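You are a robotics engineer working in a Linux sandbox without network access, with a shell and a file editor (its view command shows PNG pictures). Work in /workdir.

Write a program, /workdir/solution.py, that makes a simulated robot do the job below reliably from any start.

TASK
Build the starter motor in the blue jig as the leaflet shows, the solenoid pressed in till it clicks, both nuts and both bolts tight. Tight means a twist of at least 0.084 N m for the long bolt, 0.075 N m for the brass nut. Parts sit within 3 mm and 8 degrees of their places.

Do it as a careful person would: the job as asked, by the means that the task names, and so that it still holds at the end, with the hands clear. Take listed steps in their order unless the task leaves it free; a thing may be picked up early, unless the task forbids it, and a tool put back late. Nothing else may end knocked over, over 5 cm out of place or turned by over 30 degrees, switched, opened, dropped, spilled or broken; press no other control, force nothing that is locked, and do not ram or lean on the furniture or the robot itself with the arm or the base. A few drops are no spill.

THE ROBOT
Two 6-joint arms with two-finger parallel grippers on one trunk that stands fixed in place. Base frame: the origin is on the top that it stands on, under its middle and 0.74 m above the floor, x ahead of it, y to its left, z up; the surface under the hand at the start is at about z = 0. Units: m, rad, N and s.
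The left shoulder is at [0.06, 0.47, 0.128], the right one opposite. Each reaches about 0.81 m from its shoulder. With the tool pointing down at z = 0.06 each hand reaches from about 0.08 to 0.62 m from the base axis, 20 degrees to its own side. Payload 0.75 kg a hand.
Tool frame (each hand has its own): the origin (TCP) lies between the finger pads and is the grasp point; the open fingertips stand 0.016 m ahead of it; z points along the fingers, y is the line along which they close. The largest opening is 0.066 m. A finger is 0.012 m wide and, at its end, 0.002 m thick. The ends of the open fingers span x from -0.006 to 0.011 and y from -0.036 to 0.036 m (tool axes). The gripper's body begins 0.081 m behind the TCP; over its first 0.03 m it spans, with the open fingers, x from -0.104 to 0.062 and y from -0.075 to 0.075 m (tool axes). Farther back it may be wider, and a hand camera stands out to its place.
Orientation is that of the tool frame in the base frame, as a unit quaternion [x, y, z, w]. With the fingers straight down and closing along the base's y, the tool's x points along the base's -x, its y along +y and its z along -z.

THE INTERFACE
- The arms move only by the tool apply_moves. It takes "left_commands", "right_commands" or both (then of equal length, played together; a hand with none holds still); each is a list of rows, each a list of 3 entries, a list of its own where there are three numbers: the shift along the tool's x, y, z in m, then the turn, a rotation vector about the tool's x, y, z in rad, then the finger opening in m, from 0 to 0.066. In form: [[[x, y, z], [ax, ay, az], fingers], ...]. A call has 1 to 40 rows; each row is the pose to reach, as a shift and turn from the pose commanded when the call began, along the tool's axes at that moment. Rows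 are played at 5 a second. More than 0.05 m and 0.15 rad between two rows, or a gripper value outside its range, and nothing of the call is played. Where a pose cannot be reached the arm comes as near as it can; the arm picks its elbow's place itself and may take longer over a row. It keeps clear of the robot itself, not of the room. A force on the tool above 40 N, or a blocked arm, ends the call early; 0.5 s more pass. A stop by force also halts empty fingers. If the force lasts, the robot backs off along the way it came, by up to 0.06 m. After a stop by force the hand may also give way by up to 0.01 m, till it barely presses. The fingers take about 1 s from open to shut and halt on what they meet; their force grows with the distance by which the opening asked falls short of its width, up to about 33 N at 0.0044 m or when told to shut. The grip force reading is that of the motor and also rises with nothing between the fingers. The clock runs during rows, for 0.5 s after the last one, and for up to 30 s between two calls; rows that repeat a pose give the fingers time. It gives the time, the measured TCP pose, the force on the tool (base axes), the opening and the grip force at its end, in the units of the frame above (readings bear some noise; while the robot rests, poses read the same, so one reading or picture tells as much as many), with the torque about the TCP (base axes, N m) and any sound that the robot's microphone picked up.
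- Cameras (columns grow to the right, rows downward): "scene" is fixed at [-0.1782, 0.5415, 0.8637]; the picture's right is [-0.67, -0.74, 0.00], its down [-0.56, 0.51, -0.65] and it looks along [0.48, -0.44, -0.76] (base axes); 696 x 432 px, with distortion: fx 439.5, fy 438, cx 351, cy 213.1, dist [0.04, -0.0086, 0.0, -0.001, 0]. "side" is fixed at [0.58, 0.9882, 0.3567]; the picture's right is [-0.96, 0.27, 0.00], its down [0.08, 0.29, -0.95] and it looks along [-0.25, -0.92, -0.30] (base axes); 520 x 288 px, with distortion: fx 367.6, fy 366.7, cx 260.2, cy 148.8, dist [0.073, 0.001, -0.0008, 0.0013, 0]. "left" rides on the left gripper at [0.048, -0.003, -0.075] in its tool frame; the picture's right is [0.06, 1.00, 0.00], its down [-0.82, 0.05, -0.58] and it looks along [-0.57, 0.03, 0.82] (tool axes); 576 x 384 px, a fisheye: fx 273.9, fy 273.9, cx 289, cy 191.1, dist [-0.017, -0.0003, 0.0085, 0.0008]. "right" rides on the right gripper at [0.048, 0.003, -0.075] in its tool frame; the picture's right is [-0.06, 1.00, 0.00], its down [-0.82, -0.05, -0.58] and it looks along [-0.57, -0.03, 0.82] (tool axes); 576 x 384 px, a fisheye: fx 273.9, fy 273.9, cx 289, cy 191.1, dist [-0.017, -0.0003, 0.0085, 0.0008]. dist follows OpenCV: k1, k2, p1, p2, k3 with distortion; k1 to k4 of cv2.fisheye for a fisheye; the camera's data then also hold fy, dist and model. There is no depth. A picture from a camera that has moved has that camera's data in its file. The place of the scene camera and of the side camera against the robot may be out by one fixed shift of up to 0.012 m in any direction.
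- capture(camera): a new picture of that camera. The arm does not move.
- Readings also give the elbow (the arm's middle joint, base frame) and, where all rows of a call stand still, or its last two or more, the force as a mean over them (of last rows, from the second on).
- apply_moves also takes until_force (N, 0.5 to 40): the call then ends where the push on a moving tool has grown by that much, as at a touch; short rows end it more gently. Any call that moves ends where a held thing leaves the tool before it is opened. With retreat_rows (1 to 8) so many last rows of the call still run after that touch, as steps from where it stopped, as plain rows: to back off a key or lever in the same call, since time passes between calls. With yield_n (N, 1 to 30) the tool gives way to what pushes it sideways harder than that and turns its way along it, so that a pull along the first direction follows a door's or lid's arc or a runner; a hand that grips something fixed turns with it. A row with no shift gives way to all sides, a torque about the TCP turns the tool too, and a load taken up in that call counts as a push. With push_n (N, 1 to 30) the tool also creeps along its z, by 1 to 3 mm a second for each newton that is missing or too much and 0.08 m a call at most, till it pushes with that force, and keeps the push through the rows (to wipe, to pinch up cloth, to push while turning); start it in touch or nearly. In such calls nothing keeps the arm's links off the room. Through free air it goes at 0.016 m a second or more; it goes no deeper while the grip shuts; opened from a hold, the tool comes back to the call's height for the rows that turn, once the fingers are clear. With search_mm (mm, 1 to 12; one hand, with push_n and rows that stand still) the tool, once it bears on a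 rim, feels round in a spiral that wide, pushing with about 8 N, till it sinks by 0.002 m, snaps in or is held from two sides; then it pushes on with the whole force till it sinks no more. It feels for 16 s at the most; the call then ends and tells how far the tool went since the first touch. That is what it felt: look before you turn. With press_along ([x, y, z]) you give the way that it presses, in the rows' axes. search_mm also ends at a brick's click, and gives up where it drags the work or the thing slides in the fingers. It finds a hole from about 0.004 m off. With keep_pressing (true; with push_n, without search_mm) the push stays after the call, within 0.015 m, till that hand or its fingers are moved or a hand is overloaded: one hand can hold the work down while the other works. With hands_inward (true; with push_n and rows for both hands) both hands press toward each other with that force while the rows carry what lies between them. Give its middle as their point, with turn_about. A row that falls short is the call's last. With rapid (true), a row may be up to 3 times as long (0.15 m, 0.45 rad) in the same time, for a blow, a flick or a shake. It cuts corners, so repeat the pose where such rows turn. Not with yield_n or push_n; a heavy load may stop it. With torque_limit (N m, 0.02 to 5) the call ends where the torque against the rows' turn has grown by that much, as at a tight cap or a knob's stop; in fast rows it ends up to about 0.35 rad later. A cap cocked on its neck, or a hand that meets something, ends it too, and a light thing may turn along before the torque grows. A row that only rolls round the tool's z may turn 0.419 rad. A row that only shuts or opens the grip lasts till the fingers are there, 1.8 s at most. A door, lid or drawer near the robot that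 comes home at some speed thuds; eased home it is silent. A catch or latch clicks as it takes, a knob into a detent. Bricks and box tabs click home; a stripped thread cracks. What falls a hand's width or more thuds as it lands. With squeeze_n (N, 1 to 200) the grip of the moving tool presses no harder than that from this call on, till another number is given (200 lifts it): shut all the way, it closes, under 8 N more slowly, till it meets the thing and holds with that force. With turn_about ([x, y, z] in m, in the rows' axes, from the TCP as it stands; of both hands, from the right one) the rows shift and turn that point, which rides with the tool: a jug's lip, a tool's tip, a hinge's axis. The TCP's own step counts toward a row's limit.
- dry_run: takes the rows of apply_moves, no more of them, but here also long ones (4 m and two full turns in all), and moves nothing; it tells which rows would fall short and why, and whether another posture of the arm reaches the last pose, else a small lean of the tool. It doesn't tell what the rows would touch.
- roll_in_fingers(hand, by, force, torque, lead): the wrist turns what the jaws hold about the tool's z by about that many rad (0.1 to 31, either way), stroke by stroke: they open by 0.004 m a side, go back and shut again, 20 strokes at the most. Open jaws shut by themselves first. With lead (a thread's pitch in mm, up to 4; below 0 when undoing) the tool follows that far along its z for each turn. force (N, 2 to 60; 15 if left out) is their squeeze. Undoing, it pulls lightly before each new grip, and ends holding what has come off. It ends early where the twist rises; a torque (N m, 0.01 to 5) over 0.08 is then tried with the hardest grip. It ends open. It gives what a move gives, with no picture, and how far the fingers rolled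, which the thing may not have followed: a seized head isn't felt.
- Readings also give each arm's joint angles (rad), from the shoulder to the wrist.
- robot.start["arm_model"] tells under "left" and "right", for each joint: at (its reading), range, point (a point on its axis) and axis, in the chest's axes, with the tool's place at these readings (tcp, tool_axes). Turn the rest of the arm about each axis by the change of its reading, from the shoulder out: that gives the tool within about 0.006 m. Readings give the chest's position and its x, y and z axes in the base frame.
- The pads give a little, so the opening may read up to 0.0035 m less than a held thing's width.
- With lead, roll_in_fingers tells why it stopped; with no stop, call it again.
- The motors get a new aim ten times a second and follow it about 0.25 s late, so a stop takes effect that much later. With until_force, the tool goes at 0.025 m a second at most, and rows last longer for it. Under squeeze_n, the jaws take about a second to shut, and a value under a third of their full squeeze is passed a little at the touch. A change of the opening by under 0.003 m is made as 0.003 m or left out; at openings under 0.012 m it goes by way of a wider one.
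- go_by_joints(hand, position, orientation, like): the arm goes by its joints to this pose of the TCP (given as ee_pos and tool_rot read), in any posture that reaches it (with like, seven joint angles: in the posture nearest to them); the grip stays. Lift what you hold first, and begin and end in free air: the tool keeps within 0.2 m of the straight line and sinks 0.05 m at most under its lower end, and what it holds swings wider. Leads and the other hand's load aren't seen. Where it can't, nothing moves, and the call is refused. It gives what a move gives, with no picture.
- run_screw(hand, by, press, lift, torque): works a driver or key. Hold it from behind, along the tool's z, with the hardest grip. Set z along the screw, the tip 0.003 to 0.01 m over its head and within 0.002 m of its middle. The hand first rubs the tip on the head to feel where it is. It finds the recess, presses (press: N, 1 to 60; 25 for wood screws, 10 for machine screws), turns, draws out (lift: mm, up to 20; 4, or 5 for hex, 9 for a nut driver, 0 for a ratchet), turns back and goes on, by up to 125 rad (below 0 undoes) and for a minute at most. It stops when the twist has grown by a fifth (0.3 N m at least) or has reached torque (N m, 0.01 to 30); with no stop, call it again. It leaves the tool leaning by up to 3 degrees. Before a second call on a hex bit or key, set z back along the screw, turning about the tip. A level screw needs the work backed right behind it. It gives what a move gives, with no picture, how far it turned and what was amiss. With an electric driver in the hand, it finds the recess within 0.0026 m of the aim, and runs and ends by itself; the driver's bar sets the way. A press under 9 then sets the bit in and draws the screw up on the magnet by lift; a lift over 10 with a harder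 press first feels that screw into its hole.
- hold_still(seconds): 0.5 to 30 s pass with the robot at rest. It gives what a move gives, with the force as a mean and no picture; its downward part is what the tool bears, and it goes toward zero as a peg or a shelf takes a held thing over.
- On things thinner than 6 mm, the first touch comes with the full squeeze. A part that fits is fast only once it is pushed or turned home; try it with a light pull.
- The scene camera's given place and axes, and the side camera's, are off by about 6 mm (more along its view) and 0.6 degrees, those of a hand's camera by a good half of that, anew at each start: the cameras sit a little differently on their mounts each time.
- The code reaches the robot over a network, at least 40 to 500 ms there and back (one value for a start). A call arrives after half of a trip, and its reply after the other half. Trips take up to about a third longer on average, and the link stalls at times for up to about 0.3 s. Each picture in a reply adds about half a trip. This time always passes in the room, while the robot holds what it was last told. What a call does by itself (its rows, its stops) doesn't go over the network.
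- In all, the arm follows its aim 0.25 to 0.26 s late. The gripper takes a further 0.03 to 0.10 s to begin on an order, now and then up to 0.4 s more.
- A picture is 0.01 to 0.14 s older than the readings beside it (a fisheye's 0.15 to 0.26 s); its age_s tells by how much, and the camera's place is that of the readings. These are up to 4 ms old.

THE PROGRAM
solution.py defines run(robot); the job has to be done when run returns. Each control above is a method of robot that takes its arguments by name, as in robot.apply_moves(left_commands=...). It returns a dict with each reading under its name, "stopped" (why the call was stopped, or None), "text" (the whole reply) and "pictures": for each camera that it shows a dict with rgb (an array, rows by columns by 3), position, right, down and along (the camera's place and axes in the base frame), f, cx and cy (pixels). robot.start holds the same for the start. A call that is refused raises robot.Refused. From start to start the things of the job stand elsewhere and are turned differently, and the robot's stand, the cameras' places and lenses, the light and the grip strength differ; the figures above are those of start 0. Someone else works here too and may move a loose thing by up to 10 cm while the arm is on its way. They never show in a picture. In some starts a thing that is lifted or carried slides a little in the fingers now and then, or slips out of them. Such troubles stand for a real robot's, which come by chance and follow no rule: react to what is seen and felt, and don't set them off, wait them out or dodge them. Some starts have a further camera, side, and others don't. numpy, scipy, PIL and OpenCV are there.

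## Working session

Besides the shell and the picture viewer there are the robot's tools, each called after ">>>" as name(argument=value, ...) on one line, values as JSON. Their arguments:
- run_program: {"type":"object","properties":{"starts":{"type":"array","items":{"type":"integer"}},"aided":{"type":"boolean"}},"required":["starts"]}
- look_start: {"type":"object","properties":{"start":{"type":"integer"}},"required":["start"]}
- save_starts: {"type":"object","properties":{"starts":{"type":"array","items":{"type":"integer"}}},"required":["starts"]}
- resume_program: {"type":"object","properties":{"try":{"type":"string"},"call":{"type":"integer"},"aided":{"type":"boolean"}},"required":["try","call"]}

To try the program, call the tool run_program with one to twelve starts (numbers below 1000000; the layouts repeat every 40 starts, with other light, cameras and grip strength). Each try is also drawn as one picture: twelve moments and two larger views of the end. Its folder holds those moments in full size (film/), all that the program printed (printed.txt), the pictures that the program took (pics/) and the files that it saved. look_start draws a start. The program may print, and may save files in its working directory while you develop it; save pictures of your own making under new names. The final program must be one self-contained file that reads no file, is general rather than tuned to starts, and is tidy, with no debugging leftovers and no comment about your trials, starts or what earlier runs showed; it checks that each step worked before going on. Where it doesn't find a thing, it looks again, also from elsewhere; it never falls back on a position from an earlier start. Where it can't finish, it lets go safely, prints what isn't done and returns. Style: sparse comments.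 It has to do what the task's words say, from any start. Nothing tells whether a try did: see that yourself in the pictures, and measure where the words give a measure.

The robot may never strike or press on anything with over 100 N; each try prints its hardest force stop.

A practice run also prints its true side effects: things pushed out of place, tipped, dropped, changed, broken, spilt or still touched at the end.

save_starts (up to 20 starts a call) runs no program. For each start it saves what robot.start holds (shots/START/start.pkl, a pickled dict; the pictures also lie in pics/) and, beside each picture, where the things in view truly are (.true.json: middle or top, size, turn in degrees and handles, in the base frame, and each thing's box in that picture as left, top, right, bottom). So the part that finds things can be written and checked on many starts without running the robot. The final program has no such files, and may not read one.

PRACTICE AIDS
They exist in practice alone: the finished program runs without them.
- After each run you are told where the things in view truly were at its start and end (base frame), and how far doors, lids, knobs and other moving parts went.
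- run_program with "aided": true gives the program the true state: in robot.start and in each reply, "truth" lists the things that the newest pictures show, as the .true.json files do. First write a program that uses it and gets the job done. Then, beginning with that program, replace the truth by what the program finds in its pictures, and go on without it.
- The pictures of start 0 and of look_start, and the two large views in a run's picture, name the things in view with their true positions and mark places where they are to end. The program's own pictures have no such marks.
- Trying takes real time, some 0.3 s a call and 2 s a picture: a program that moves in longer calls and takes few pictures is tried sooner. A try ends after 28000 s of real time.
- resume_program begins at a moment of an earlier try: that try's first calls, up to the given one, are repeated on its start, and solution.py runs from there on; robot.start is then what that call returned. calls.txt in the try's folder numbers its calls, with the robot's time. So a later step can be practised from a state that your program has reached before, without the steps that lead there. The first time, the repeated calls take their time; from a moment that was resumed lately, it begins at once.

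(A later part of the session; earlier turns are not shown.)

```bash
cd /workdir; cat src/d_vision.py src/g_look.py
```

```text
# ---------------------------------------------------------------- pictures and model fitting

class Picture:
    def __init__(self, data):
        self.rgb = np.asarray(data['rgb'], np.uint8)
        self.size = np.array(self.rgb.shape[1::-1])
        self.focal = np.array([data['f'], data.get('fy', data['f'])])
        self.centre = np.array([data['cx'], data['cy']])
        self.dist = np.array(data.get('dist', np.zeros(5)), float)
        self.fisheye = data.get('model') == 'fisheye'
        axes = np.array([data['right'], data['down'], data['along']]).T
        self.given = pose(data['position'], Rotation.from_matrix(axes).as_matrix())
        self.blocked = np.zeros(self.rgb.shape[:2], np.uint8)
        if self.fisheye:
            self.blocked += 1
            cv2.circle(self.blocked, tuple(int(c) for c in self.centre), 280, 0, -1)

    @property
    @functools.lru_cache(5)
    def slopes(self):
        tone = np.sqrt(cv2.GaussianBlur(self.rgb.astype('f4'), (0, 0), 0.7) + 6) * 20
        tone = cv2.transform(tone, np.array([[0.3, 0.5, 0.2], [0.7, 0, -0.7], [-0.4, 0.8, -0.4]], 'f4'))
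        return [cv2.Scharr(tone, -1, *d, scale=1 / 32) for d in ((1, 0), (0, 1))]

    @property
    @functools.lru_cache(8)
    def ridges(self):
        """Edge strength (0 to 255), blurred and sharp, for each of eight directions of the normal."""
        gx, gy = self.slopes
        xx, xy, yy = (np.einsum('ijk,ijk->ij', a, b) for a, b in ((gx, gx), (gx, gy), (gy, gy)))
        maps = np.zeros((2, 8, *xx.shape), np.uint8)
        for i, (c, s) in enumerate(polar(1, 22.5 * i) for i in range(8)):
            across = float(c * c) * xx + float(2 * c * s) * xy + float(s * s) * yy
            g = np.sqrt(np.maximum(2.5 * across - 1.5 * (xx + yy), 0))
            g = (255 * g / (g + 5)).astype(np.uint8)
            maps[:, i] = cv2.GaussianBlur(cv2.dilate(g, None), (0, 0), 1.8), g
        maps[:, :, self.blocked > 0] = maps[:, :, [0, -1]] = maps[:, :, :, [0, -1]] = 40
        return maps

    def strength(self, pixels, normals, sharp):
        """Mean edge strength, 0 to 1, of outlines given as (..., n, 2) pixels."""
        ways = np.round(np.arctan2(normals[..., 1], normals[..., 0]) * 8 / np.pi).astype(int) % 8
        u, v = (np.clip((pixels[..., a] + 0.5).astype(int), 0, self.size[a] - 1) for a in (0, 1))
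        return self.ridges[int(sharp)][ways, v, u].mean(-1) / 255

    def pixels(self, points):
        """Pixels of points given in the camera's frame."""
        x, y, z = np.moveaxis(points, -1, 0)
        k = self.dist
        if self.fisheye:
            r = np.maximum(np.hypot(x, y), 1e-9)
            angle = np.minimum(np.arctan2(r, z), 1.5)
            a2 = angle * angle
            scale = angle * (1 + a2 * (k[0] + a2 * (k[1] + a2 * (k[2] + a2 * k[3])))) / r
            return np.stack([x * scale, y * scale], -1) * self.focal + self.centre
        z = np.maximum(z, 0.4 * np.hypot(x, y) + 1e-9)
        x, y = x / z, y / z
        r2 = np.minimum(x * x + y * y, 1.5)
        scale = 1 + r2 * (k[0] + r2 * (k[1] + r2 * k[4]))
        return np.stack([x * scale + 2 * k[2] * x * y + k[3] * (r2 + 2 * x * x),
                         y * scale + 2 * k[3] * x * y + k[2] * (r2 + 2 * y * y)], -1) * self.focal + self.centre

    def rays(self, pixels):
        """Unit directions of pixels in the camera's frame."""
        want = flat = (np.asarray(pixels, float) - self.centre) / self.focal
        for _ in range(4):
            r = np.maximum(np.linalg.norm(flat, axis=-1, keepdims=True), 1e-9)
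            rays = np.concatenate([flat * np.sin(r) / r, np.cos(r)] if self.fisheye else [flat, r * 0 + 1], -1)
            flat = flat + want - (self.pixels(rays) - self.centre) / self.focal
        return unit(rays)

    def shows(self, pixels):
        inside = ((pixels > 2) & (pixels < self.size - 3)).all(-1)
        u, v = np.moveaxis(np.where(inside[..., None], pixels + 0.5, 0).astype(int), -1, 0)
        return inside & (self.blocked[v, u] == 0)

    def contrast(self, pixels, normals):
        """Strength of the edges that cross the normals at these (n, m, 2) pixels."""
        where = pixels.astype('f4')
        gx, gy = (cv2.remap(g, where, None, cv2.INTER_LINEAR) for g in self.slopes)
        nx, ny = normals.T.astype('f4')[:, :, None, None]
        across, along = gx * nx + gy * ny, gy * nx - gx * ny
        return np.sqrt(np.maximum((across * across - 1.5 * along * along).sum(-1), 0))


def in_sight(picture, shape, M, points, normals, screens):
    """Which surface points of a shape at M (camera frame) the picture shows."""
    seen = picture.shows(picture.pixels(apply(M, points)))
    lifted = points + normals * shape.cell * 1.1
    for other, N in [(shape, M), *screens]:
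        k = np.flatnonzero(seen)
        back = inv(N)
        seen[k] = ~other.hides(apply(back @ M, lifted[k]), back[:3, 3])
    return seen


def outline(picture, shape, M, screens=(), most=400):
    """Indices of the shape's edge samples that should show as edges."""
    eye = inv(M)[:3, 3].astype('f4')
    a, b = np.einsum('fij,ij->fi', shape.faces, eye - shape.points)
    k = np.flatnonzero(np.where(shape.crease, (a > 0) | (b > 0), a * b < 0))
    k = k[picture.shows(picture.pixels(apply(M, shape.points[k])))][:3 * most]
    return k[in_sight(picture, shape, M, shape.points[k], unit(shape.faces[:, k].sum(0)), screens)][:most]


def across_edges(picture, shape, M, k):
    """Pixels of edge samples, the normals there, and how a twist of the shape moves the pixels."""
    points = shape.points[k].astype(float)
    steps = np.r_[np.zeros((1, 3)), np.eye(3) * 1e-5][:, None]
    pixels = picture.pixels(apply(M, points + steps))
    motion = np.moveaxis(pixels[1:] - pixels[0], 0, -1) / 1e-5
    along = unit(np.einsum('npa,na->np', motion, shape.tangents[k]))
    return pixels[0], along[:, ::-1] * [1, -1], np.concatenate([motion, np.cross(points[:, None], motion)], -1)


class Guess:
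    """A pose to be fitted, with its spread (m and rad) about a pivot, along the outer frame's axes."""

    def __init__(self, T, place, angle, pivot=(0, 0, 0)):
        self.T = self.prior = T
        A = adjoint(pose(-apply(T, pivot)) @ T)
        self.weight = A.T @ np.diag(np.r_[np.ones(3) / place, np.ones(3) / angle] ** 2) @ A
        self.spread = np.linalg.inv(self.weight)

    def moved(self):
        return untwist(inv(self.prior) @ self.T)


class Sight:
    """A shape in a picture. Both poses are chains of matrices and guesses, multiplied in order."""

    def __init__(self, picture, camera, shape, place, screens=(), trust=1.0):
        self.picture, self.camera, self.shape, self.place = picture, camera, shape, place
        self.screens, self.trust = screens, trust
        self.k, self.rough, self.aside = np.zeros(0, int), shape.rough, np.zeros(6)

    @staticmethod
    def product(chain):
        T = np.eye(4)
        for link in chain:
            T = T @ (link.T if isinstance(link, Guess) else link)
        return T

    def relative(self):
        return inv(self.product(self.camera)) @ self.product(self.place) @ twist(self.aside)

    def leeway(self):
        """The covariance of the twist by which a rough shape may seem to lie aside, most of all in depth."""
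        shape = self.shape
        ray = shape.middle - inv(self.relative())[:3, 3]
        A = adjoint(pose(shape.middle, between(EZ, unit(ray))[:3, :3]))
        return A @ np.diag(self.rough * np.r_[1, 1, np.array([2.5 * norm(ray), 2, 2, 2]) / shape.radius]) ** 2 @ A.T

    def levers(self):
        """For each guess, the twist of the shape (own frame) per twist of the guess."""
        back = inv(self.product(self.place))
        for chain, sign in ((self.place, 1), (self.camera, -1)):
            for i, link in enumerate(chain):
                if isinstance(link, Guess):
                    yield link, sign * adjoint(back @ self.product(chain[:i + 1]))

    def choose(self):
        view = inv(self.product(self.camera))
        screens = [(shape, view @ self.product(chain)) for shape, chain in self.screens]
        self.k = outline(self.picture, self.shape, self.relative(), screens)

    def search(self, reach):
        """Finds the edges within reach pixels of each sample."""
        pixels, normals, motion = across_edges(self.picture, self.shape, self.relative(), self.k)
        self.J = np.einsum('np,npa->na', normals, motion)
        steps = np.arange(-reach - 1, reach + 2.0)
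        g = self.picture.contrast(pixels[:, None] + steps[:, None] * normals[:, None], normals)
        a, b, c = g[:, :-2], g[:, 1:-1], g[:, 2:]
        peak = (b > a) & (b >= c)
        self.offsets = steps[1:-1] + peak * 0.5 * (a - c) / np.minimum(a - 2 * b + c, -1e-6)
        self.strength = peak * b * b / (b * b + 16) * np.sqrt(b / (b.max(1, keepdims=True) + 1e-6))

    def pull(self, moved, blur):
        gap = self.offsets - moved[:, None]
        w = self.strength * np.exp(-0.5 * (gap / blur) ** 2)
        total = w.sum(1) + 1e-9
        return (w * gap).sum(1) / total, total / (total + 0.25)

    def match(self):
        """The share of the expected edges that are there, 0 to 1."""
        if len(self.k) < 8:
            return 0.0
        self.search(3)
        return float(np.minimum((self.strength * np.exp(-0.5 * (self.offsets / 0.9) ** 2)).sum(1), 1).mean())


def fit(sights, guesses, blurs=(4, 2.5, 1.5, 1, 0.7)):
    """Moves the guesses until the model edges lie on the picture's, from coarse to fine."""
    slot = {id(g): slice(6 * i, 6 * i + 6) for i, g in enumerate(guesses)}
    n = 6 * len(guesses)
    for stage, blur in enumerate(blurs):
        rows = []
        for s in sights:
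            if stage in (0, 2):
                s.choose()
            if len(s.k) >= 8:
                s.search(int(2.5 * blur + 2))
                A = np.zeros((6, n))
                for guess, lever in s.levers():
                    if id(guess) in slot:
                        A[:, slot[id(guess)]] += lever
                rows.append((s, A, s.leeway(), s.aside))
        away = np.concatenate([g.moved() for g in guesses])
        prior = np.zeros((n, n))
        for g in guesses:
            prior[slot[id(g)], slot[id(g)]] = g.weight
        x, H = np.zeros(n), prior
        for _ in range(4):
            H, b, shares = prior.copy(), -prior @ (away + x), []
            for s, A, leeway, before in rows:
                gap, w = s.pull(s.J @ (A @ x + s.aside - before), blur)
                weighted = s.J.T * w * s.trust * min(0.5, 60 / len(w)) / (0.15 + 0.3 * blur * blur)
                stiff = weighted @ s.J
                soften = np.linalg.inv(np.eye(6) + stiff @ leeway)
                shares.append((soften @ (weighted @ gap + stiff @ s.aside), soften @ stiff @ A))
                H += A.T @ shares[-1][1]
                b += A.T @ shares[-1][0]
            step = np.linalg.solve(H, b)
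            x += step
            for (s, _, leeway, _), (pull, stiff) in zip(rows, shares):
                s.aside = leeway @ (pull - stiff @ step)
        spread = np.linalg.inv(H)
        for g in guesses:
            g.T = g.T @ twist(x[slot[id(g)]])
            g.spread = spread[slot[id(g)], slot[id(g)]]


def hunt(sights, guess, draws=3000):
    """Moves a guess to the best of many poses drawn from its spread."""
    root, rows = np.linalg.cholesky(guess.spread), []
    for s in sights:
        levers = [lever for link, lever in s.levers() if link is guess]
        if levers:
            s.choose()
        if levers and len(s.k) >= 8:
            pixels, normals, motion = across_edges(s.picture, s.shape, s.relative(), s.k[:100])
            rows.append((s.picture, pixels.astype('f4'), normals, (motion @ sum(levers) @ root).astype('f4')))
    if not rows:
        return
    rng = np.random.default_rng(0)
    x = rng.normal(0, 1.3, (draws, 6)).astype('f4')
    x[0] = 0
    for size in (0.5, 0.3, 0.15, 0.07, 0):
        score = sum(len(pixels) * picture.strength(pixels + np.tensordot(x, motion, (1, 2)), normals, size < 0.2)
                    for picture, pixels, normals, motion in rows) / sum(len(row[1]) for row in rows)
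        best = x[np.argsort(0.003 * (x * x).sum(1) - score)[:20]]
        x = np.r_[best, best.repeat(draws // 80, 0) + rng.normal(0, size, (draws // 80 * 20, 6))].astype('f4')
    guess.T = guess.T @ twist(root @ best[0])


# ---------------------------------------------------------------- looking with the hands' cameras

def fingers_at(chain, gap):
    return [(shape_of(name), [*chain, shift(y=side * gap / 2)]) for name, side in (('fingerp', 1), ('fingerm', -1))]


class View:
    """A picture from a hand's camera, with the true pose of that hand still to be fitted."""

    def __init__(self, arm, doubt=1.0):
        self.arm, self.picture = arm, arm.picture()
        self.q, self.gap = arm.q, arm.gap
        if arm.sighted is not None:
            doubt *= min(1.0, 0.35 + 2 * np.abs(arm.q - arm.sighted).max())
        self.tool = Guess(arm.tool, min(0.0022 * doubt, 0.0075), 0.012 * doubt, (0, 0, -0.03))
        self.camera = [self.tool, arm.mount]
        for shape, chain in fingers_at([inv(arm.mount)], self.gap):
            for solid in shape.solids:
                rim = apply(Sight.product(chain), np.concatenate([edge[0] for edge in solid.edges(4)]) * MM)
                rim = rim[unit(rim)[:, 2] > 0.15]
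                if len(rim) > 2:
                    hull = cv2.convexHull(self.picture.pixels(rim).astype(np.int32))
                    cv2.fillConvexPoly(self.picture.blocked, hull, 1)
                    cv2.polylines(self.picture.blocked, [hull], True, 1, 7)


def screens_before(eye, solid, solids):
    """The solids, each a shape with a chain, that may hide a part of this one."""
    def cone(shape, chain):
        ray = apply(Sight.product(chain), shape.middle) - eye
        return unit(ray), np.arcsin(min(1, shape.radius / norm(ray))), norm(ray)

    way, width, far = cone(*solid)
    found = []
    for other in solids:
        ray, spread, away = cone(*other)
        if other is not solid and way @ ray > np.cos(width + spread) and away - other[0].radius < far + solid[0].radius:
            found.append((away, other))
    return [other for _, other in sorted(found, key=lambda entry: entry[0])]


def sights_of(room, views, things, chains=None):
    """Sights of these things in these views; chains gives the poses of those being fitted."""
    chains, sights = chains or {}, []
    tools = {arm: arm.tool for arm in room.arms} | {view.arm: view.tool for view in views}
    chains = {arm.held: [tools[arm], arm.grip] for arm in room.arms if arm.held} | chains
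    solids = {t: (t.shape, chains.get(t, [t.T])) for t in [*room.things, *things]
              if t in chains or not (t.covered or t.lost or t.name == 'leaflet')}
    for view in views:
        eye, other = Sight.product(view.camera), room.other(view.arm)
        hand = [*fingers_at([tools[other]], other.gap), (shape_of('palm'), [tools[other]])]
        for thing in things:
            shape, chain = solids[thing]
            middle = apply(inv(eye) @ Sight.product(chain), shape.middle)
            if norm(middle) < 0.42 and unit(middle)[2] > 0.4 - shape.radius / norm(middle):
                screens = screens_before(eye[:3, 3], solids[thing], [*solids.values(), *hand])
                trust = 0.15 if thing is view.arm.held and thing.name == 'bolt' else min(1, 0.2 / norm(middle)) ** 2
                sights.append(Sight(view.picture, view.camera, shape, chain, screens, trust))
                sights[-1].thing, sights[-1].view = thing, view
    return sights


def agreement(sights, thing=None, view=None):
    """The share of the expected edges that the pictures show."""
    chosen = [s for s in sights if thing in (None, s.thing) and view in (None, s.view) and len(s.k) >= 8]
    return sum(s.match() * len(s.k) for s in chosen) / max(1, sum(len(s.k) for s in chosen))


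def support(sights):
    """The edges that are there, less a share of all that are expected."""
    return sum(s.trust * (s.match() - 0.3) * len(s.k) / (s.k[-1] + 1) for s in sights if len(s.k) >= 8)


def viewpoints(arm, target, distances, rises, above=0.25):
    """Postures whose camera shows the target above the picture's middle, with the ways they look."""
    grid = np.meshgrid(np.arange(24) * np.pi / 12, np.array(rises) * DEG, distances, [0, np.pi])
    azimuth, rise, distance, roll = (a.ravel() for a in grid)
    frames = spin(2, azimuth) @ spin(1, np.pi / 2 + rise)
    frames[:, :3, 3] = target - distance[:, None] * frames[:, :3, 2]
    q = arm.solve(frames @ spin(2, roll - np.pi / 2) @ rx(-above) @ inv(arm.mount))
    keep = slack(q) > 0.08
    return q[keep], frames[keep]


def calibrate_mount(arm, room):
    """Fits the camera's place on the hand to the fingers that it sees."""
    mount, sights = Guess(arm.mount, 0.002, 0.005), []
    for opening in (OPEN, 0.02):
        arm.set_fingers(opening)
        picture = arm.picture()
        picture.blocked[300:] = 1
        sights += [Sight(picture, [mount], *finger) for finger in fingers_at([], arm.gap)]
    hunt(sights, mount)
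    fit(sights, [mount], (2.5, 1.5, 1, 0.7))
    arm.mount = mount.T
    arm.set_fingers(OPEN)


def blue_spot(picture, camera):
    """The middle of the largest patch of the jig's blue on the bench, and its area."""
    x, y = np.meshgrid(np.arange(0.1, 0.52, 0.004), np.arange(-0.35, 0.35, 0.004))
    points = np.stack([x, y, np.full(x.shape, 0.03)], -1)
    pixels = picture.pixels(apply(inv(camera), points))
    r, g, b = np.moveaxis(cv2.remap(picture.rgb, pixels.astype('f4'), None, cv2.INTER_LINEAR) + 4.0, -1, 0)
    blue = ndimage.binary_opening(picture.shows(pixels) & (b > 1.45 * r) & (b > 1.25 * g), iterations=2)
    patches, count = ndimage.label(ndimage.binary_closing(blue, iterations=4))
    if not count:
        return None, 0
    patch = patches == np.bincount(patches[patches > 0]).argmax()
    return points[patch].mean(0), patch.sum() * 0.004 ** 2


def find_jig(room):
    """Finds the jig in the scene camera or, failing that, from the hands."""
    for arm in (None, *room.arms, None):
        if arm:
            q, _ = viewpoints(arm, np.array([0.3, 0, 0]), [0.38], [60, 75])
            room.travel(arm, q[np.abs(q - arm.q).max(1).argmin()])
        picture = arm.picture() if arm else Picture(room.robot.capture(camera='scene')['pictures']['scene'])
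        place, area = blue_spot(picture, picture.given)
        if area > 0.008:
            jig = Guess(shift(*place[:2]) @ rz(-np.pi / 2), (0.015, 0.015, 0.005), (0.005, 0.005, 0.08))
            sights = [Sight(picture, [picture.given], shape_of('jig'), [jig])]
            hunt(sights, jig)
            fit(sights, [jig])
            if sights[0].match() > 0.25:
                return Thing('jig', shift(*jig.T[:2, 3]) @ rz(heading(jig.T[:3, 0])))
        if arm:
            room.park(arm)
    raise Trouble("the jig wasn't found")


def calibrate_arm(room, arm, jig, views):
    """Learns the arm's errors from four more views of the jig, in postures as unlike as can be."""
    q, _ = viewpoints(arm, jig.middle, [0.24, 0.3], [45, 60, 75, 88])
    q = q[(room.clearance(arm, q, OPEN, 0.04) > 0.03) & (slack(q) > 0.15)]
    tried, before = [], len(views)
    while len(views) < before + 4:
        if len(tried) == 10 or not len(q):
            raise Trouble(f"the {arm.name} camera doesn't make out the jig")
        novelty = np.linalg.norm((q[:, None] - tried) * [1, 2, 2, 1, 1, 0.4], axis=-1).min(1) if tried else -np.abs(q - arm.q).max(1)
        tried.append(q[novelty.argmax()])
        room.travel(arm, tried[-1])
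        view = View(arm, 2.5 if len(views) > before else 4)
        sights = sights_of(room, [view], [jig])
        hunt(sights, view.tool, 8000)
        fit(sights, [view.tool], (6, 4, 2.5, 1.5, 1, 0.7))
        if agreement(sights) > 0.35:
            views.append(view)
            room.learn(views)
```

```bash
cd /workdir; cat src/b_solid.py src/c_models.py
```

```text
# ---------------------------------------------------------------- solid models

DARK, STEEL, BRASS, COPPER, CREAM, BLUE, WOOD, GOLD, OLIVE, WHITE = range(1, 11)
CUT = 0


def spaced(a, b, step):
    n = max(1, int(round(norm(b - a) / step)))
    return a + (b - a) * ((np.arange(n) + 0.5) / n)[:, None]


class Turned:
    """An outline of (radius, height) pairs, anticlockwise, spun about an upright axis."""

    def __init__(self, stuff, outline, at=(0, 0)):
        self.stuff, self.outline, self.at = stuff, np.array(outline, float), np.array(at, float)
        r, low, high = self.outline[:, 0].max(), self.outline[:, 1].min(), self.outline[:, 1].max()
        self.box = np.array([[*(self.at - r), low], [*(self.at + r), high]])

    def holds(self, x, y, z):
        r, inside = np.hypot(x - self.at[0], y - self.at[1]), False
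        for (r0, z0), (r1, z1) in zip(self.outline, np.roll(self.outline, -1, 0)):
            if z0 != z1 and r0 + r1 > 0:
                inside = inside ^ (((z0 > z) != (z1 > z)) & (r < r0 + (z - z0) * (r1 - r0) / (z1 - z0)))
        return inside

    def edges(self, step):
        ends = np.roll(self.outline, -1, 0)
        normals = unit((ends - self.outline)[:, ::-1] * [1, -1])

        def spun(rz_pair, angle):
            return np.c_[rz_pair[0] * np.cos(angle), rz_pair[0] * np.sin(angle), np.full(len(angle), rz_pair[1])]

        centre = np.r_[self.at, 0]
        for k, (a, b) in enumerate(zip(self.outline, ends)):
            if a[0] > 0:
                t = np.linspace(0, 2 * np.pi, max(14, int(2 * np.pi * a[0] / step)), endpoint=False)
                yield spun(a, t) + centre, spun((1, 0), t + np.pi / 2), spun(normals[k - 1], t), spun(normals[k], t)
            if normals[k, 0] > 0.3 and norm(b - a) > 1.6:
                t = np.linspace(0, 2 * np.pi, 40, endpoint=False)
                for p in spaced(a, b, step):
                    yield (spun(p, t) + centre, spun(unit(b - a), t),
                           spun(normals[k], t - t[1] / 2), spun(normals[k], t + t[1] / 2))


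class Convex:
    """The convex hull of some corners."""

    def __init__(self, stuff, corners):
        self.stuff, self.hull = stuff, ConvexHull(corners)
        self.planes = np.unique(self.hull.equations.round(6), axis=0)
        self.box = np.array([self.hull.min_bound, self.hull.max_bound])

    def holds(self, x, y, z):
        inside = True
        for a, b, c, d in sorted(self.planes, key=lambda plane: abs(plane[2])):
            inside = inside & (a * x + b * y + d + (c * z if c else 0) < 0)
        return inside

    def edges(self, step):
        hull = self.hull
        for i, others in enumerate(hull.neighbors):
            for k, j in enumerate(others):
                n1, n2 = hull.equations[i, :3], hull.equations[j, :3]
                if i < j and n1 @ n2 < 0.9999:
                    a, b = hull.points[np.delete(hull.simplices[i], k)]
                    p = spaced(a, b, step)
                    yield p, *(np.tile(v, (len(p), 1)) for v in (unit(b - a), n1, n2))


def tube(stuff, outer, z0, z1, inner=0, at=(0, 0)):
    return Turned(stuff, [(inner, z0), (outer, z0), (outer, z1), (inner, z1)], at)


def polar(r, degrees):
    return r * np.cos(degrees * DEG), r * np.sin(degrees * DEG)


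def prism(stuff, corners, z0, z1):
    return Convex(stuff, [(x, y, z) for x, y in corners for z in (z0, z1)])


def plate(stuff, discs, z0, z1):
    """A flat piece stretched round some (x, y, radius) discs."""
    rim = [np.add((x, y), polar(r, a)) for x, y, r in discs
           for a in np.linspace(0, 360, 4 * int(np.clip(r * 0.6, 4, 16)), endpoint=False)]
    return prism(stuff, rim, z0, z1)


def block(stuff, x0, x1, y0, y1, z0, z1, rounded=0, degrees=0):
    corners = [(x, y) for x in (x0 + rounded, x1 - rounded) for y in (y0 + rounded, y1 - rounded)]
    corners = np.array(corners) @ rz(degrees * DEG)[:2, :2].T
    return plate(stuff, [(x, y, rounded) for x, y in corners], z0, z1) if rounded else prism(stuff, corners, z0, z1)


def hexagon(stuff, flats, z0, z1, at=(0, 0)):
    return prism(stuff, [np.add(at, polar(flats / np.sqrt(3), a)) for a in range(0, 360, 60)], z0, z1)


def wire(stuff, r, *points):
    pieces = []
        across = between(EZ, unit(np.subtract(b, a)))[:3, :2]
        ring = np.array([across @ polar(r, angle) for angle in range(0, 360, 30)])
        pieces.append(Convex(stuff, np.r_[ring + a, ring + b]))
    return pieces


class Shape:
    """Solids added, or cut away, in order; keeps sampled edges, a skin and a voxel grid.

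    The edges of a rough shape (one with teeth, say) may seem to lie that many mm off.
    """

    def __init__(self, solids, step=2.0, cell=1.0, paint=None, rough=0.0):
        self.solids, self.rough = solids, rough * MM
        boxes = np.array([s.box for s in solids if s.stuff])
        low, high = boxes[:, 0].min(0), boxes[:, 1].max(0)
        self.low, self.high, self.cell = low * MM, high * MM, cell * MM
        self.middle, self.radius = (low + high) / 2 * MM, norm(high - low) / 2 * MM
        self._sample_edges(step)
        self._fill_grid(low, high, cell, step)
        if paint:
            self.skin_stuff[paint.holds(*self.skin.T / MM)] = paint.stuff

    def _holds(self, points):
        inside = np.zeros(len(points), bool)
        for s in self.solids:
            near = np.flatnonzero(((points > s.box[0]) & (points < s.box[1])).all(1))
            inside[near[s.holds(*points[near].T)]] = s.stuff != CUT
        return inside

    def _sample_edges(self, step):
        P, T, A, B = (np.concatenate(x) for x in zip(*(e for s in self.solids for e in s.edges(step))))
        dot = (A * B).sum(1)
        crease = dot < np.cos(32 * DEG)
        signs = np.array([(1, 1), (1, -1), (-1, 1), (-1, -1)])
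        filled = []
        for a, b in signs:
            way = unit((a - b * dot)[:, None] * A + (b - a * dot)[:, None] * B)
            filled.append(self._holds(P + 0.3 * way))
        filled = np.array(filled).T
        count = filled.sum(1)
        facing = np.where((count == 1)[:, None], -signs[filled.argmax(1)], signs[filled.argmin(1)])
        facing[~crease] = 1
        keep = np.where(crease, count % 2 == 1, filled[:, 3] & ~filled[:, 0])
        _, first = np.unique(np.c_[P / 0.3, np.abs(T) * 2].round()[keep], axis=0, return_index=True)
        keep = np.flatnonzero(keep)[np.random.default_rng(0).permutation(first)]
        self.points, self.tangents = (P[keep] * MM).astype('f4'), T[keep].astype('f4')
        self.faces = np.array([A * facing[:, :1], B * facing[:, 1:]], 'f4')[:, keep]
        self.crease = crease[keep]

    def _fill_grid(self, low, high, cell, step):
        axes = [np.arange(a - 1.5 * cell + 0.01, b + 2 * cell, cell) for a, b in zip(low, high)]
        self.origin = np.array([a[0] for a in axes]) * MM
        self.grid = np.zeros([len(a) for a in axes], np.uint8)
        for s in self.solids:
            part = tuple(slice(*np.searchsorted(a, span)) for a, span in zip(axes, s.box.T))
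            inside = s.holds(*np.ix_(*(a[k] for a, k in zip(axes, part))))
            self.grid[part][np.broadcast_to(inside, self.grid[part].shape)] = s.stuff
        full = self.grid > 0
        self.centre = self.origin + np.array(ndimage.center_of_mass(full)) * self.cell
        cells = np.argwhere(full & ~ndimage.binary_erosion(full))
        self.surface = cKDTree(self.origin + cells * self.cell)
        cells = cells[np.random.default_rng(0).permutation(len(cells))]
        cells = cells[np.sort(np.unique((cells * cell / step / 1.25).astype(int), axis=0, return_index=True)[1])]
        around = np.argwhere(np.ones((3, 3, 3))) - 1
        self.skin_normals = unit(-sum(full[tuple((cells + k).T)][:, None] * k for k in around))
        self.skin_stuff = self.grid[tuple(cells.T)]
        self.skin = self.origin + (cells + 0.5 * self.skin_normals) * self.cell

    def resting(self, up):
        """The pose, over the origin, in which it comes to rest if set down with this side up."""
        rng, arms = np.random.default_rng(0), self.centre - self.points
        for size in [0.002] * 2 + [0.02] * 90 + [0.004] * 8:
            ups = unit(np.r_[[up], up + rng.normal(0, size, (12, 3))])
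            heights = (arms @ ups.T).max(0)
            heights[0] -= 0.002 * size
            up = ups[heights.argmin()]
        return shift(z=heights.min()) @ between(up, EZ) @ pose(-self.centre)

    def distance(self, points, most):
        """How far points in the shape's frame are from it, up to most; below zero inside."""
        cells = np.clip(((points - self.origin) / self.cell + 0.5).astype(int), 0, np.array(self.grid.shape) - 1)
        away = np.minimum(self.surface.query(points, distance_upper_bound=most + self.cell)[0], most + self.cell)
        return np.where(self.grid[tuple(cells.T)] > 0, -away, away) - 0.5 * self.cell

    def hides(self, points, eye):
        """Which of the points this shape hides from the eye; all in the shape's frame."""
        start = ((points - self.origin) / self.cell + 0.5).astype('f4')
        way = unit(eye - points).astype('f4') + np.float32(1e-9)
        size = np.array(self.grid.shape, 'f4')
        t0, t1 = (0.01 - start) / way, (size - 0.01 - start) / way
        enter = np.maximum(np.minimum(t0, t1).max(1), 0)
        leave = np.minimum(np.maximum(t0, t1).min(1), np.linalg.norm(eye - points, axis=1) / self.cell)
        hidden = np.zeros(len(points), bool)
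        live = np.flatnonzero(enter < leave)
        steps = np.arange(24, dtype='f4')
        while len(live):
            t = np.minimum(enter[live, None] + steps, leave[live, None].astype('f4'))
            i, j, k = ((start[live, a, None] + way[live, a, None] * t).astype(np.int32) for a in range(3))
            hit = self.grid[i, j, k].any(1)
            hidden[live[hit]] = True
            enter[live] += len(steps)
            live = live[~hit & (enter[live] < leave[live])]
        return hidden


PINS = [polar(51.8, 180), polar(51.8, -54.4)]
EARS = [(0, 42), (0, -42)]
SIDE_BORE = (63.9, 0)
STUDS = [(2, 15.9), (2, -15.9)]
PLANET_PINS = [polar(15.2, a) for a in (90, 210, 330)]
EYE = (63.9 + 2, 15.9)


def finger(side):
    """One finger in the tool's axes, with the inner face of its tip at y = 0."""
    def piece(*corners):
        faces = [(x, 0.098 * (16 - z), 0.9 + 24.9 * (16 - max(z, -35)) / 50, z) for x, z in corners]
        return Convex(DARK, [(x, side * y, z) for x, inner, outer, z in faces for y in (inner, outer)])

    knee, back = (17.5, -37), (-22.3, -37)
    return Shape([piece((-3.1, 16), (7.6, 16), knee, back),
                  piece(knee, (25, -44), (26, -49), (23, -53), (-25.5, -53), back),
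                  piece((19, -53), (19, -81), (-19, -81), (-19, -53))], 1.2, 1)


def make_fingerp():
    return finger(1)


def make_fingerm():
    return finger(-1)


def make_jig():
    return Shape([
        block(BLUE, -94.8, 105, -65.9, 60, 0, 7.8, rounded=7.9),
        block(BLUE, -65.5, 59.9, -49.4, -40.1, 7.8, 46.3), block(BLUE, -65.5, 59.9, 34.4, 43.7, 7.8, 46.3),
        block(BLUE, -69.7, 63.9, -55.9, 48.1, 46.3, 53.7, rounded=6), tube(CUT, 28.3, 46.3, 53.7),
        *[Turned(STEEL, [(0, 53.7), (4, 53.7), (4, 59.6), (2.4, 62.4), (0, 62.4)], at) for at in PINS],
        *[tube(STEEL, 6.8, 7.8, 9, at=(x, y)) for x in (-83, 93.2) for y in (-54.1, 48.1)]], 3, 1.5)


def make_nose():
    return Shape([
        tube(STEEL, 24.7, 0, 12), plate(STEEL, [(0, 0, 39.9), *[(x, y, 11.2) for x, y in PINS]], 12, 19.3),
        tube(STEEL, 35.1, 19.3, 56.2), plate(STEEL, [(0, 0, 36.8), (*SIDE_BORE, 29)], 56.2, 66.5),
        *[plate(STEEL, [(x, y, 7.8), (x, y * 0.75, 10.9)], 56.2, 66.5) for x, y in EARS],
        tube(STEEL, 23.6, 40.1, 56.2, at=SIDE_BORE), tube(STEEL, 1.8, 66.5, 70.8, at=(84.9, 0)),
        Turned(CUT, [(0, 0), (16.7, 0), (16.7, 31.5), (22, 31.5), (26.8, 29.8), (26.8, 53.5), (30.5, 53.5),
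                     (30.5, 66.5), (0, 66.5)]),
        tube(CUT, 15.2, 57.6, 66.5, at=SIDE_BORE), tube(CUT, 11.8, 41.2, 57.6, at=SIDE_BORE),
        *[tube(CUT, 4.9, 12, 19.3, at=at) for at in PINS], *[tube(CUT, 3.5, 56.2, 66.5, at=at) for at in EARS]])


def make_pinion():
    return Shape([
        tube(DARK, 11.3, 0, 24.8), tube(DARK, 7.8, 24.8, 32.1),
        Turned(OLIVE, [(0, 32.1), (15.8, 32.1), (19.6, 35.2), (19.6, 55.8), (18.1, 58.3), (0, 58.3)]),
        tube(STEEL, 12.9, 58.3, 76),
        Turned(CUT, [(0, 0), (5.9, 0), (5.9, 73.5), (8, 76), (0, 76)])], 1.5, 0.7)


def make_ring():
    return Shape([
        tube(CREAM, 30, 0, 25), tube(CUT, 27.4, 22, 25), tube(CUT, 24.2, 4.2, 22),
        tube(CUT, 6.5, 0, 4.2)], 1.5, 0.7)


def make_carrier():
    return Shape([
        tube(STEEL, 5.5, 0, 61), tube(STEEL, 21.9, 61, 64.7),
        *[Turned(STEEL, [(0, 64.7), (2.9, 64.7), (2.9, 75.3), (2.9 - 1.2, 75.3 + 1.3), (0, 75.3 + 1.3)], at)
          for at in PLANET_PINS]], 1.2, 0.6)


def make_planet():
    return Shape([tube(DARK, 9.7, 0, 12), Turned(COPPER, [(2.4, 0), (5, 0), (5, 12.4), (2.4, 12.4)]),
                  tube(CUT, 2.4, 0, 13)], 1, 0.5, rough=0.4)


def make_bearing():
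    return Shape([tube(WHITE, 26.9, 0, 2), tube(WHITE, 10.5, 2, 10.5),
                  Turned(CUT, [(0, 0), (6.8, 0), (6.8, 7.5), (8.1, 10.5), (0, 10.5)])], 1.5, 0.5)


def make_armature():
    return Shape([
        tube(DARK, 5.4, 0, 12.5), tube(STEEL, 5.6, 12.5, 24.5),
        Turned(COPPER, [(0, 24.5), (14.8, 24.5), (19.1, 27.6), (22.1, 33.4), (0, 33.4)]), tube(DARK, 22.2, 33.4, 71.9),
        Turned(COPPER, [(0, 71.9), (20.1, 71.9), (20.6, 79), (13.9, 87.6), (13.9, 107.2), (0, 107.2)]),
        Turned(STEEL, [(0, 107.2), (3.9, 107.2), (3.9, 119), (4.1, 120), (0, 120)])], 1.5, 0.7)


def make_barrel():
    return Shape([tube(DARK, 32.6, 0, 90, 30.1), tube(DARK, 30.1, 22.9, 68.1, 23.4)], 2, 0.8)


def make_plunger():
    return Shape([Turned(STEEL, [(0, 0), (10.9 - 1.5, 0), (10.9, 1.5), (10.9, 42.5), (10.9 - 1.5, 44), (0, 44)])], 1.2, 0.6)


def make_solenoid():
    return Shape([
        tube(STEEL, 14.4, 0, 6.3, 11.5),
        Turned(GOLD, [(0, 6.3), (26.4 - 1, 6.3), (26.4, 6.3 + 1), (26.4, 62.6), (24.8, 64.8), (0, 64.8)]),
        Turned(DARK, [(0, 64.8), (24.8, 64.8), (24.8, 74.1), (23.4, 75.8), (0, 75.8)]),
        *[tube(DARK, 7.7, 75.8, 79.4, at=at) for at in STUDS],
        *[Turned(COPPER, [(0, 79.4), (3.9, 79.4), (3.9, 96), (2.7, 97.7), (0, 97.7)], at) for at in STUDS],
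        block(BRASS, 12.8, 12.8 + 1, -3, 3, 75.8, 84.7), tube(CUT, 2.3, 6.3, 11, at=(21.1, 0))], 1.5, 0.7,
        paint=prism(WHITE, [polar(r, a) for r in (24, 40) for a in (-135, -45)], 41, 61.5))


def make_brushes():
    holders = ((OLIVE, 45), (DARK, 135), (OLIVE, 225), (DARK, 315))
    pigtail = [(21.8, -0.5, 11.9), (21.6, 9.3, 14.8), (13.8, 21.6, 3.7)]
    return Shape([
        tube(OLIVE, 32.8, 0, 2.8, 15.2), tube(DARK, 29.6, -4.2, 0, 26),
        *[block(stuff, 16.8, 27.8, -5.8, 5.8, 2.8, 11.9, degrees=angle) for stuff, angle in holders],
        *[piece for _, angle in holders[:3] for piece in wire(COPPER, 1.3, *apply(rz(angle * DEG), pigtail))],
        block(DARK, 25.3, 39.2, -5.4, 5.4, 4.8, 12.3, degrees=6.7),
        *wire(DARK, 2.6, (39, 5, 9), (44.3, 5.9, 5.8), (47.2, 8, -8.4), (54, 11.7, -12.2)),
        tube(COPPER, 8.5, -15.4, -15.4 + 1.2, 5.3, at=EYE)], 1.5, 0.6)


def make_cover():
    notch = (-30, 55.9)
    return Shape([
        tube(DARK, 35.4, 0, 22.9, 33.3), prism(CUT, [(0, 0), *[polar(60, a) for a in notch]], 0, 22.9),
        *[block(DARK, 33.3, 35.4, 0, side, 0, 22.9, degrees=a) for a, side in zip(notch, (-0.8, 0.8))],
        Turned(DARK, [(0, 22.9), (35.4, 22.9), (35.4, 23.2), (10.1, 25.6), (10.1, 37.5), (0, 37.5)]),
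        *[tube(DARK, 7.4, 5.3, 24.5, 4.2, at) for at in EARS]], 1.5, 0.7)


def make_nut():
    return Shape([Turned(BRASS, [(0, 0), (8.4, 0), (8.4, 0.2), (6, 2.5), (0, 2.6)]), hexagon(BRASS, 12.5, 1, 9.1), tube(CUT, 4.1, 0, 9.1)], 0.8, 0.4, rough=0.25)


def make_bolt():
    return Shape([tube(STEEL, 2.5, 0, 125.4), tube(STEEL, 6.7, 125.4, 125.4 + 1.5), hexagon(STEEL, 10.4, 125.4 + 1.5, 134)], 1, 0.5)


def make_palm():
    return Shape([block(DARK, -24, 24, -78, 78, -112, -80), block(DARK, -30, 30, -32, 32, -260, -112),
                  block(DARK, 24, 64, -14, 14, -100, -66), block(DARK, -106, -30, -42, 42, -150, -104)], 12, 4)


def make_rack():
    return Shape([block(WOOD, -30, 30, -115, 115, 0, 42),
                  *[tube(CUT, r, 4, 42, at=(0, y)) for y, r in ((-78, 13), (0, 7), (78, 7))]], 4, 2)


def make_pad():
    return Shape([block(WOOD, -37.7, 37.7, -37.7, 37.7, 0, 23)], 3, 2)


def make_stand():
    return Shape([block(WOOD, -45, 45, -28, 28, 0, 42),
                  *[tube(CUT, 3.5, 4, 42, at=(x, 0)) for x in (-22, 22)]], 3, 1.5)


def make_leaflet():
    return Shape([Convex(WHITE, [(x, y, z) for x, z in ((0, 0), (150, 265), (151, 265), (151, 0)) for y in (-213, 213)])], 12, 8)


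@functools.cache
def shape_of(name):
    return globals()['make_' + name]()
```

```bash
cd /workdir; cat dev/lg.sh; cat dev/hook.py | head -150; grep -n "place bolt" runs/056_start144/printed.txt | head
```

```text
#!/bin/bash
# lg.sh RUN_START from to [grep]
awk -v a=$2 -v b=$3 '{c=substr($1,2)+0; if($1~/^\[/) on=(c>=a&&c<=b); if(on) print}' /workdir/runs/$1/log.txt | grep -v 'None stops so far: [0-9]*, the hardest at [0-9]* N$' | grep -E "${4:-.}" | sed -E 's/\[ +/[/g; s/ +/ /g; s/np.float64//g' | cut -c1-${W:-190}


# ---- dev hooks
import pickle, time, os, sys, io, traceback
np.set_printoptions(precision=1, suppress=True, linewidth=170)
import collections
NAMES=collections.defaultdict(str,{'nose casting':'nose','pinion clutch':'pinion','ring gear':'ring','planet carrier':'carrier','planet gear':'planet','bearing plate':'bearing','armature':'armature','magnet barrel':'barrel','solenoid plunger':'plunger','brush plate':'brushes','brush cover':'cover','new solenoid':'solenoid','long bolt':'bolt','brass nut':'nut','square block':'pad','bolt block':'stand'})
class Dev: calls=0; t0=time.time(); simt=0; truth=[]; n=0; wait=0; log=None; pics=True; met=set(); all={}
def log(*a):
    if Dev.log is None: Dev.log=open('log.txt','a')
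    print(f'[{Dev.calls} {Dev.simt:.0f}s]',*[f'{x:.2f}' if isinstance(x,float) else x for x in a],file=Dev.log,flush=True)
def tw(T): x=untwist(T); return np.r_[x[:3]/MM,x[3:]/DEG]
class Proxy:
    def __init__(s,r): s._r=r; s.start=r.start; s.Refused=r.Refused; Dev.truth=r.start.get('truth',[])
    def __getattr__(s,n):
        f=getattr(s._r,n)
        def g(**k):
            if Dev.simt>globals().get('MAXTIME',1e9)+150 and not getattr(Dev,'halted',0): Dev.halted=1; raise Halt()
            t=time.time(); r=f(**k); Dev.wait+=time.time()-t; Dev.calls+=1; Dev.simt=r.get('time',Dev.simt)
            if r.get('truth'):
                Dev.truth=r['truth']
                for t in Dev.truth:
                    Dev.all[t['name'],tuple(t['centre'])]=t
                    if t['name'] not in Dev.met: Dev.met.add(t['name']); open('met.txt','a').write(str(t)+'\n')
            odd=[l for l in r['text'].split('\n') if ('short' in l or not l.startswith(('left_','right_','time','chest','left ','right '))) and l.strip() and 'stops so far' not in l and not l.startswith('stopped')]
            if r['stopped'] or (odd and n!='capture'): log('  reply',n,r['stopped'],' | '.join(odd)[:400])
            return r
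        return g
class Pk(pickle.Pickler):
    def persistent_id(s,o):
        if isinstance(o,Proxy): return 'robot'
        if isinstance(o,Shape): return next(n[5:] for n in list(globals()) if n.startswith('make_') and n[5:] in Dev.shapes and shape_of(n[5:]) is o)
        if isinstance(o,type) and o.__name__ in globals() and globals()[o.__name__] is o and o.__module__==Arm.__module__: return 'class:'+o.__name__
Dev.shapes={n[5:] for n in list(globals()) if n.startswith('make_') and n!='make_way'}
def checkpoint(obj,tag):
    with open(f'state_{Dev.calls}.pkl','wb') as f: Pk(f).dump((obj,Dev.calls))
    log('CHECKPOINT',tag,Dev.calls,f'real {time.time()-Dev.t0:.0f} wait {Dev.wait:.0f} cpu {time.process_time():.0f}')
def restore(path,robot):
    u=pickle.Unpickler(open(path,'rb')); 
    class U(pickle.Unpickler):
        def persistent_load(s,k): return robot if k=='robot' else globals()[k[6:]] if k.startswith('class:') else shape_of(k)
    obj,Dev.calls=U(open(path,'rb')).load()
    if isinstance(obj,tuple): return obj
    for a in obj.room.arms: a.__dict__.setdefault('pressing',False); a.__dict__.setdefault('popped',False)
    obj.__dict__.setdefault('clicked',None); obj.room.posts[obj.room.posts[:,3]==0.19,3]=0.175
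    if not hasattr(obj.room,'sounds'):
        obj.room.sounds=[] if any(a=='click' for a,_ in obj.todo) else ['snap']
        for a in obj.room.arms: a.sounds=obj.room.sounds
        obj.catch=next((x for a,x in obj.todo if a=='click'),obj.clicked)
    for t in obj.room.things: t.__dict__.setdefault('tries',0)
    for _,x in obj.todo: x.__dict__.setdefault('screwing',None)
    return obj
def overlay(sights,tag):
    pics={}
    for s in sights: pics.setdefault(id(s.picture),[]).append(s)
    Dev.n+=1; out=[]
    for ss in pics.values():
        pic=ss[0].picture; im=cv2.resize((255*(pic.rgb/255.)**0.75).astype(np.uint8),None,fx=2,fy=2,interpolation=cv2.INTER_CUBIC)
        for s in ss:
            if len(s.k)<1: continue
            uv=((pic.pixels(apply(s.relative(),s.shape.points[s.k]))+0.25)*2).round().astype(int); uv=uv[((uv>=0)&(uv<pic.size*2-1)).all(1)]
            c=(255,0,0) if any(isinstance(l,Guess) for l in s.place) else (0,255,0)
            im[uv[:,1],uv[:,0]]=c; im[uv[:,1],uv[:,0]+1]=c; im[uv[:,1]+1,uv[:,0]]=c
        out.append(im[:768,:1152])
    if out: os.makedirs('ov',exist_ok=True); cv2.imwrite(f'ov/{Dev.calls:04d}_{Dev.n}{tag}.jpg',np.hstack(out)[:,:,::-1],[1,88])
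_fit=fit
def fit(sights,guesses,*a,**k):
    _fit(sights,guesses,*a,**k)
    if Dev.pics: overlay(sights,'')
_learn=Room.learn
def learn(self,views):
    _learn(self,views); r=np.array([tw(inv(v.arm.frames(v.q)[-1])@v.tool.T) for v in views]); log('learn',len(views),np.sqrt((r**2).mean(0)),'trunk',tw(twist(self.errors[36:]))[[0,1,5]])
Room.learn=learn
def truepose(t):
    sh=shape_of(NAMES[t['name']]); R=rz(t['yaw']*DEG)
    if t['name']=='brush plate': R=R@turn(-t['tilt']*DEG*np.cross(EZ,unit((*EYE,0))))
    return pose(t['centre'])@R@pose(-sh.middle)

_route=Room.route
def route(self,arm,goal,level,*a):
    t=time.process_time(); p=_route(self,arm,goal,level,*a)
    if arm.held: T=arm.frames(p)[-1]@arm.grip; log('route',level,len(p),'tilt',float(np.arccos(np.clip(T[:,2,2],-1,1)).max()/DEG),arm.q,goal,time.process_time()-t)
    return p
Room.route=route

WEIGH=True
def weigh(arm,T):
    if not WEIGH or PARTS[arm.held.name].weight<1: return
    fs=[]
    for z in (0.03,0.0,0.03,0.0): arm.go(shift(z=z)@T,0.06); fs.append(arm.force[2])
    log('weigh',arm.held.name,np.array(fs),np.mean(fs))

def dev_screw(s): return [(t['centre'][2],t['yaw']) for t in Dev.truth if NAMES[t['name']]==s.name and norm(t['centre']-s.middle)<0.016]

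def dev_true(room,thing,T):
    n=[t for t in Dev.truth if t['name']=='nose casting']; mine=room.named('nose')
    if n and mine and mine[0].seated: Dev.off=mine[0].middle-n[0]['centre']
    m=apply(T,thing.shape.middle)-getattr(Dev,'off',0)
    return [('est-true',(m-t['centre'])/MM,t['tilt'],round(lean_of(T)/DEG,1)) for t in Dev.truth if NAMES[t['name']]==thing.name and norm(t['centre']-m)<0.02]
Dev.tried=[]

_follow=Arm.follow
def follow(self,path,speed=0.2,free=True):
    r=dict(call=Dev.calls,name=self.name,q0=self.q,a0=self.aimed,sag=self.sag,play=self.play,doubt=self.doubt,load=self.load,free=free,speed=speed,adrift=self.adrift,tail=self._paced(np.array(path),speed)[-8:],held=self.held and self.held.name)
    whole=_follow(self,path,speed,free)
    r.update(whole=whole,q1=self.q,a1=self.aimed,force=self.force)
    with open('follow.pkl','ab') as f: pickle.dump(r,f)
    return whole
Arm.follow=follow
```

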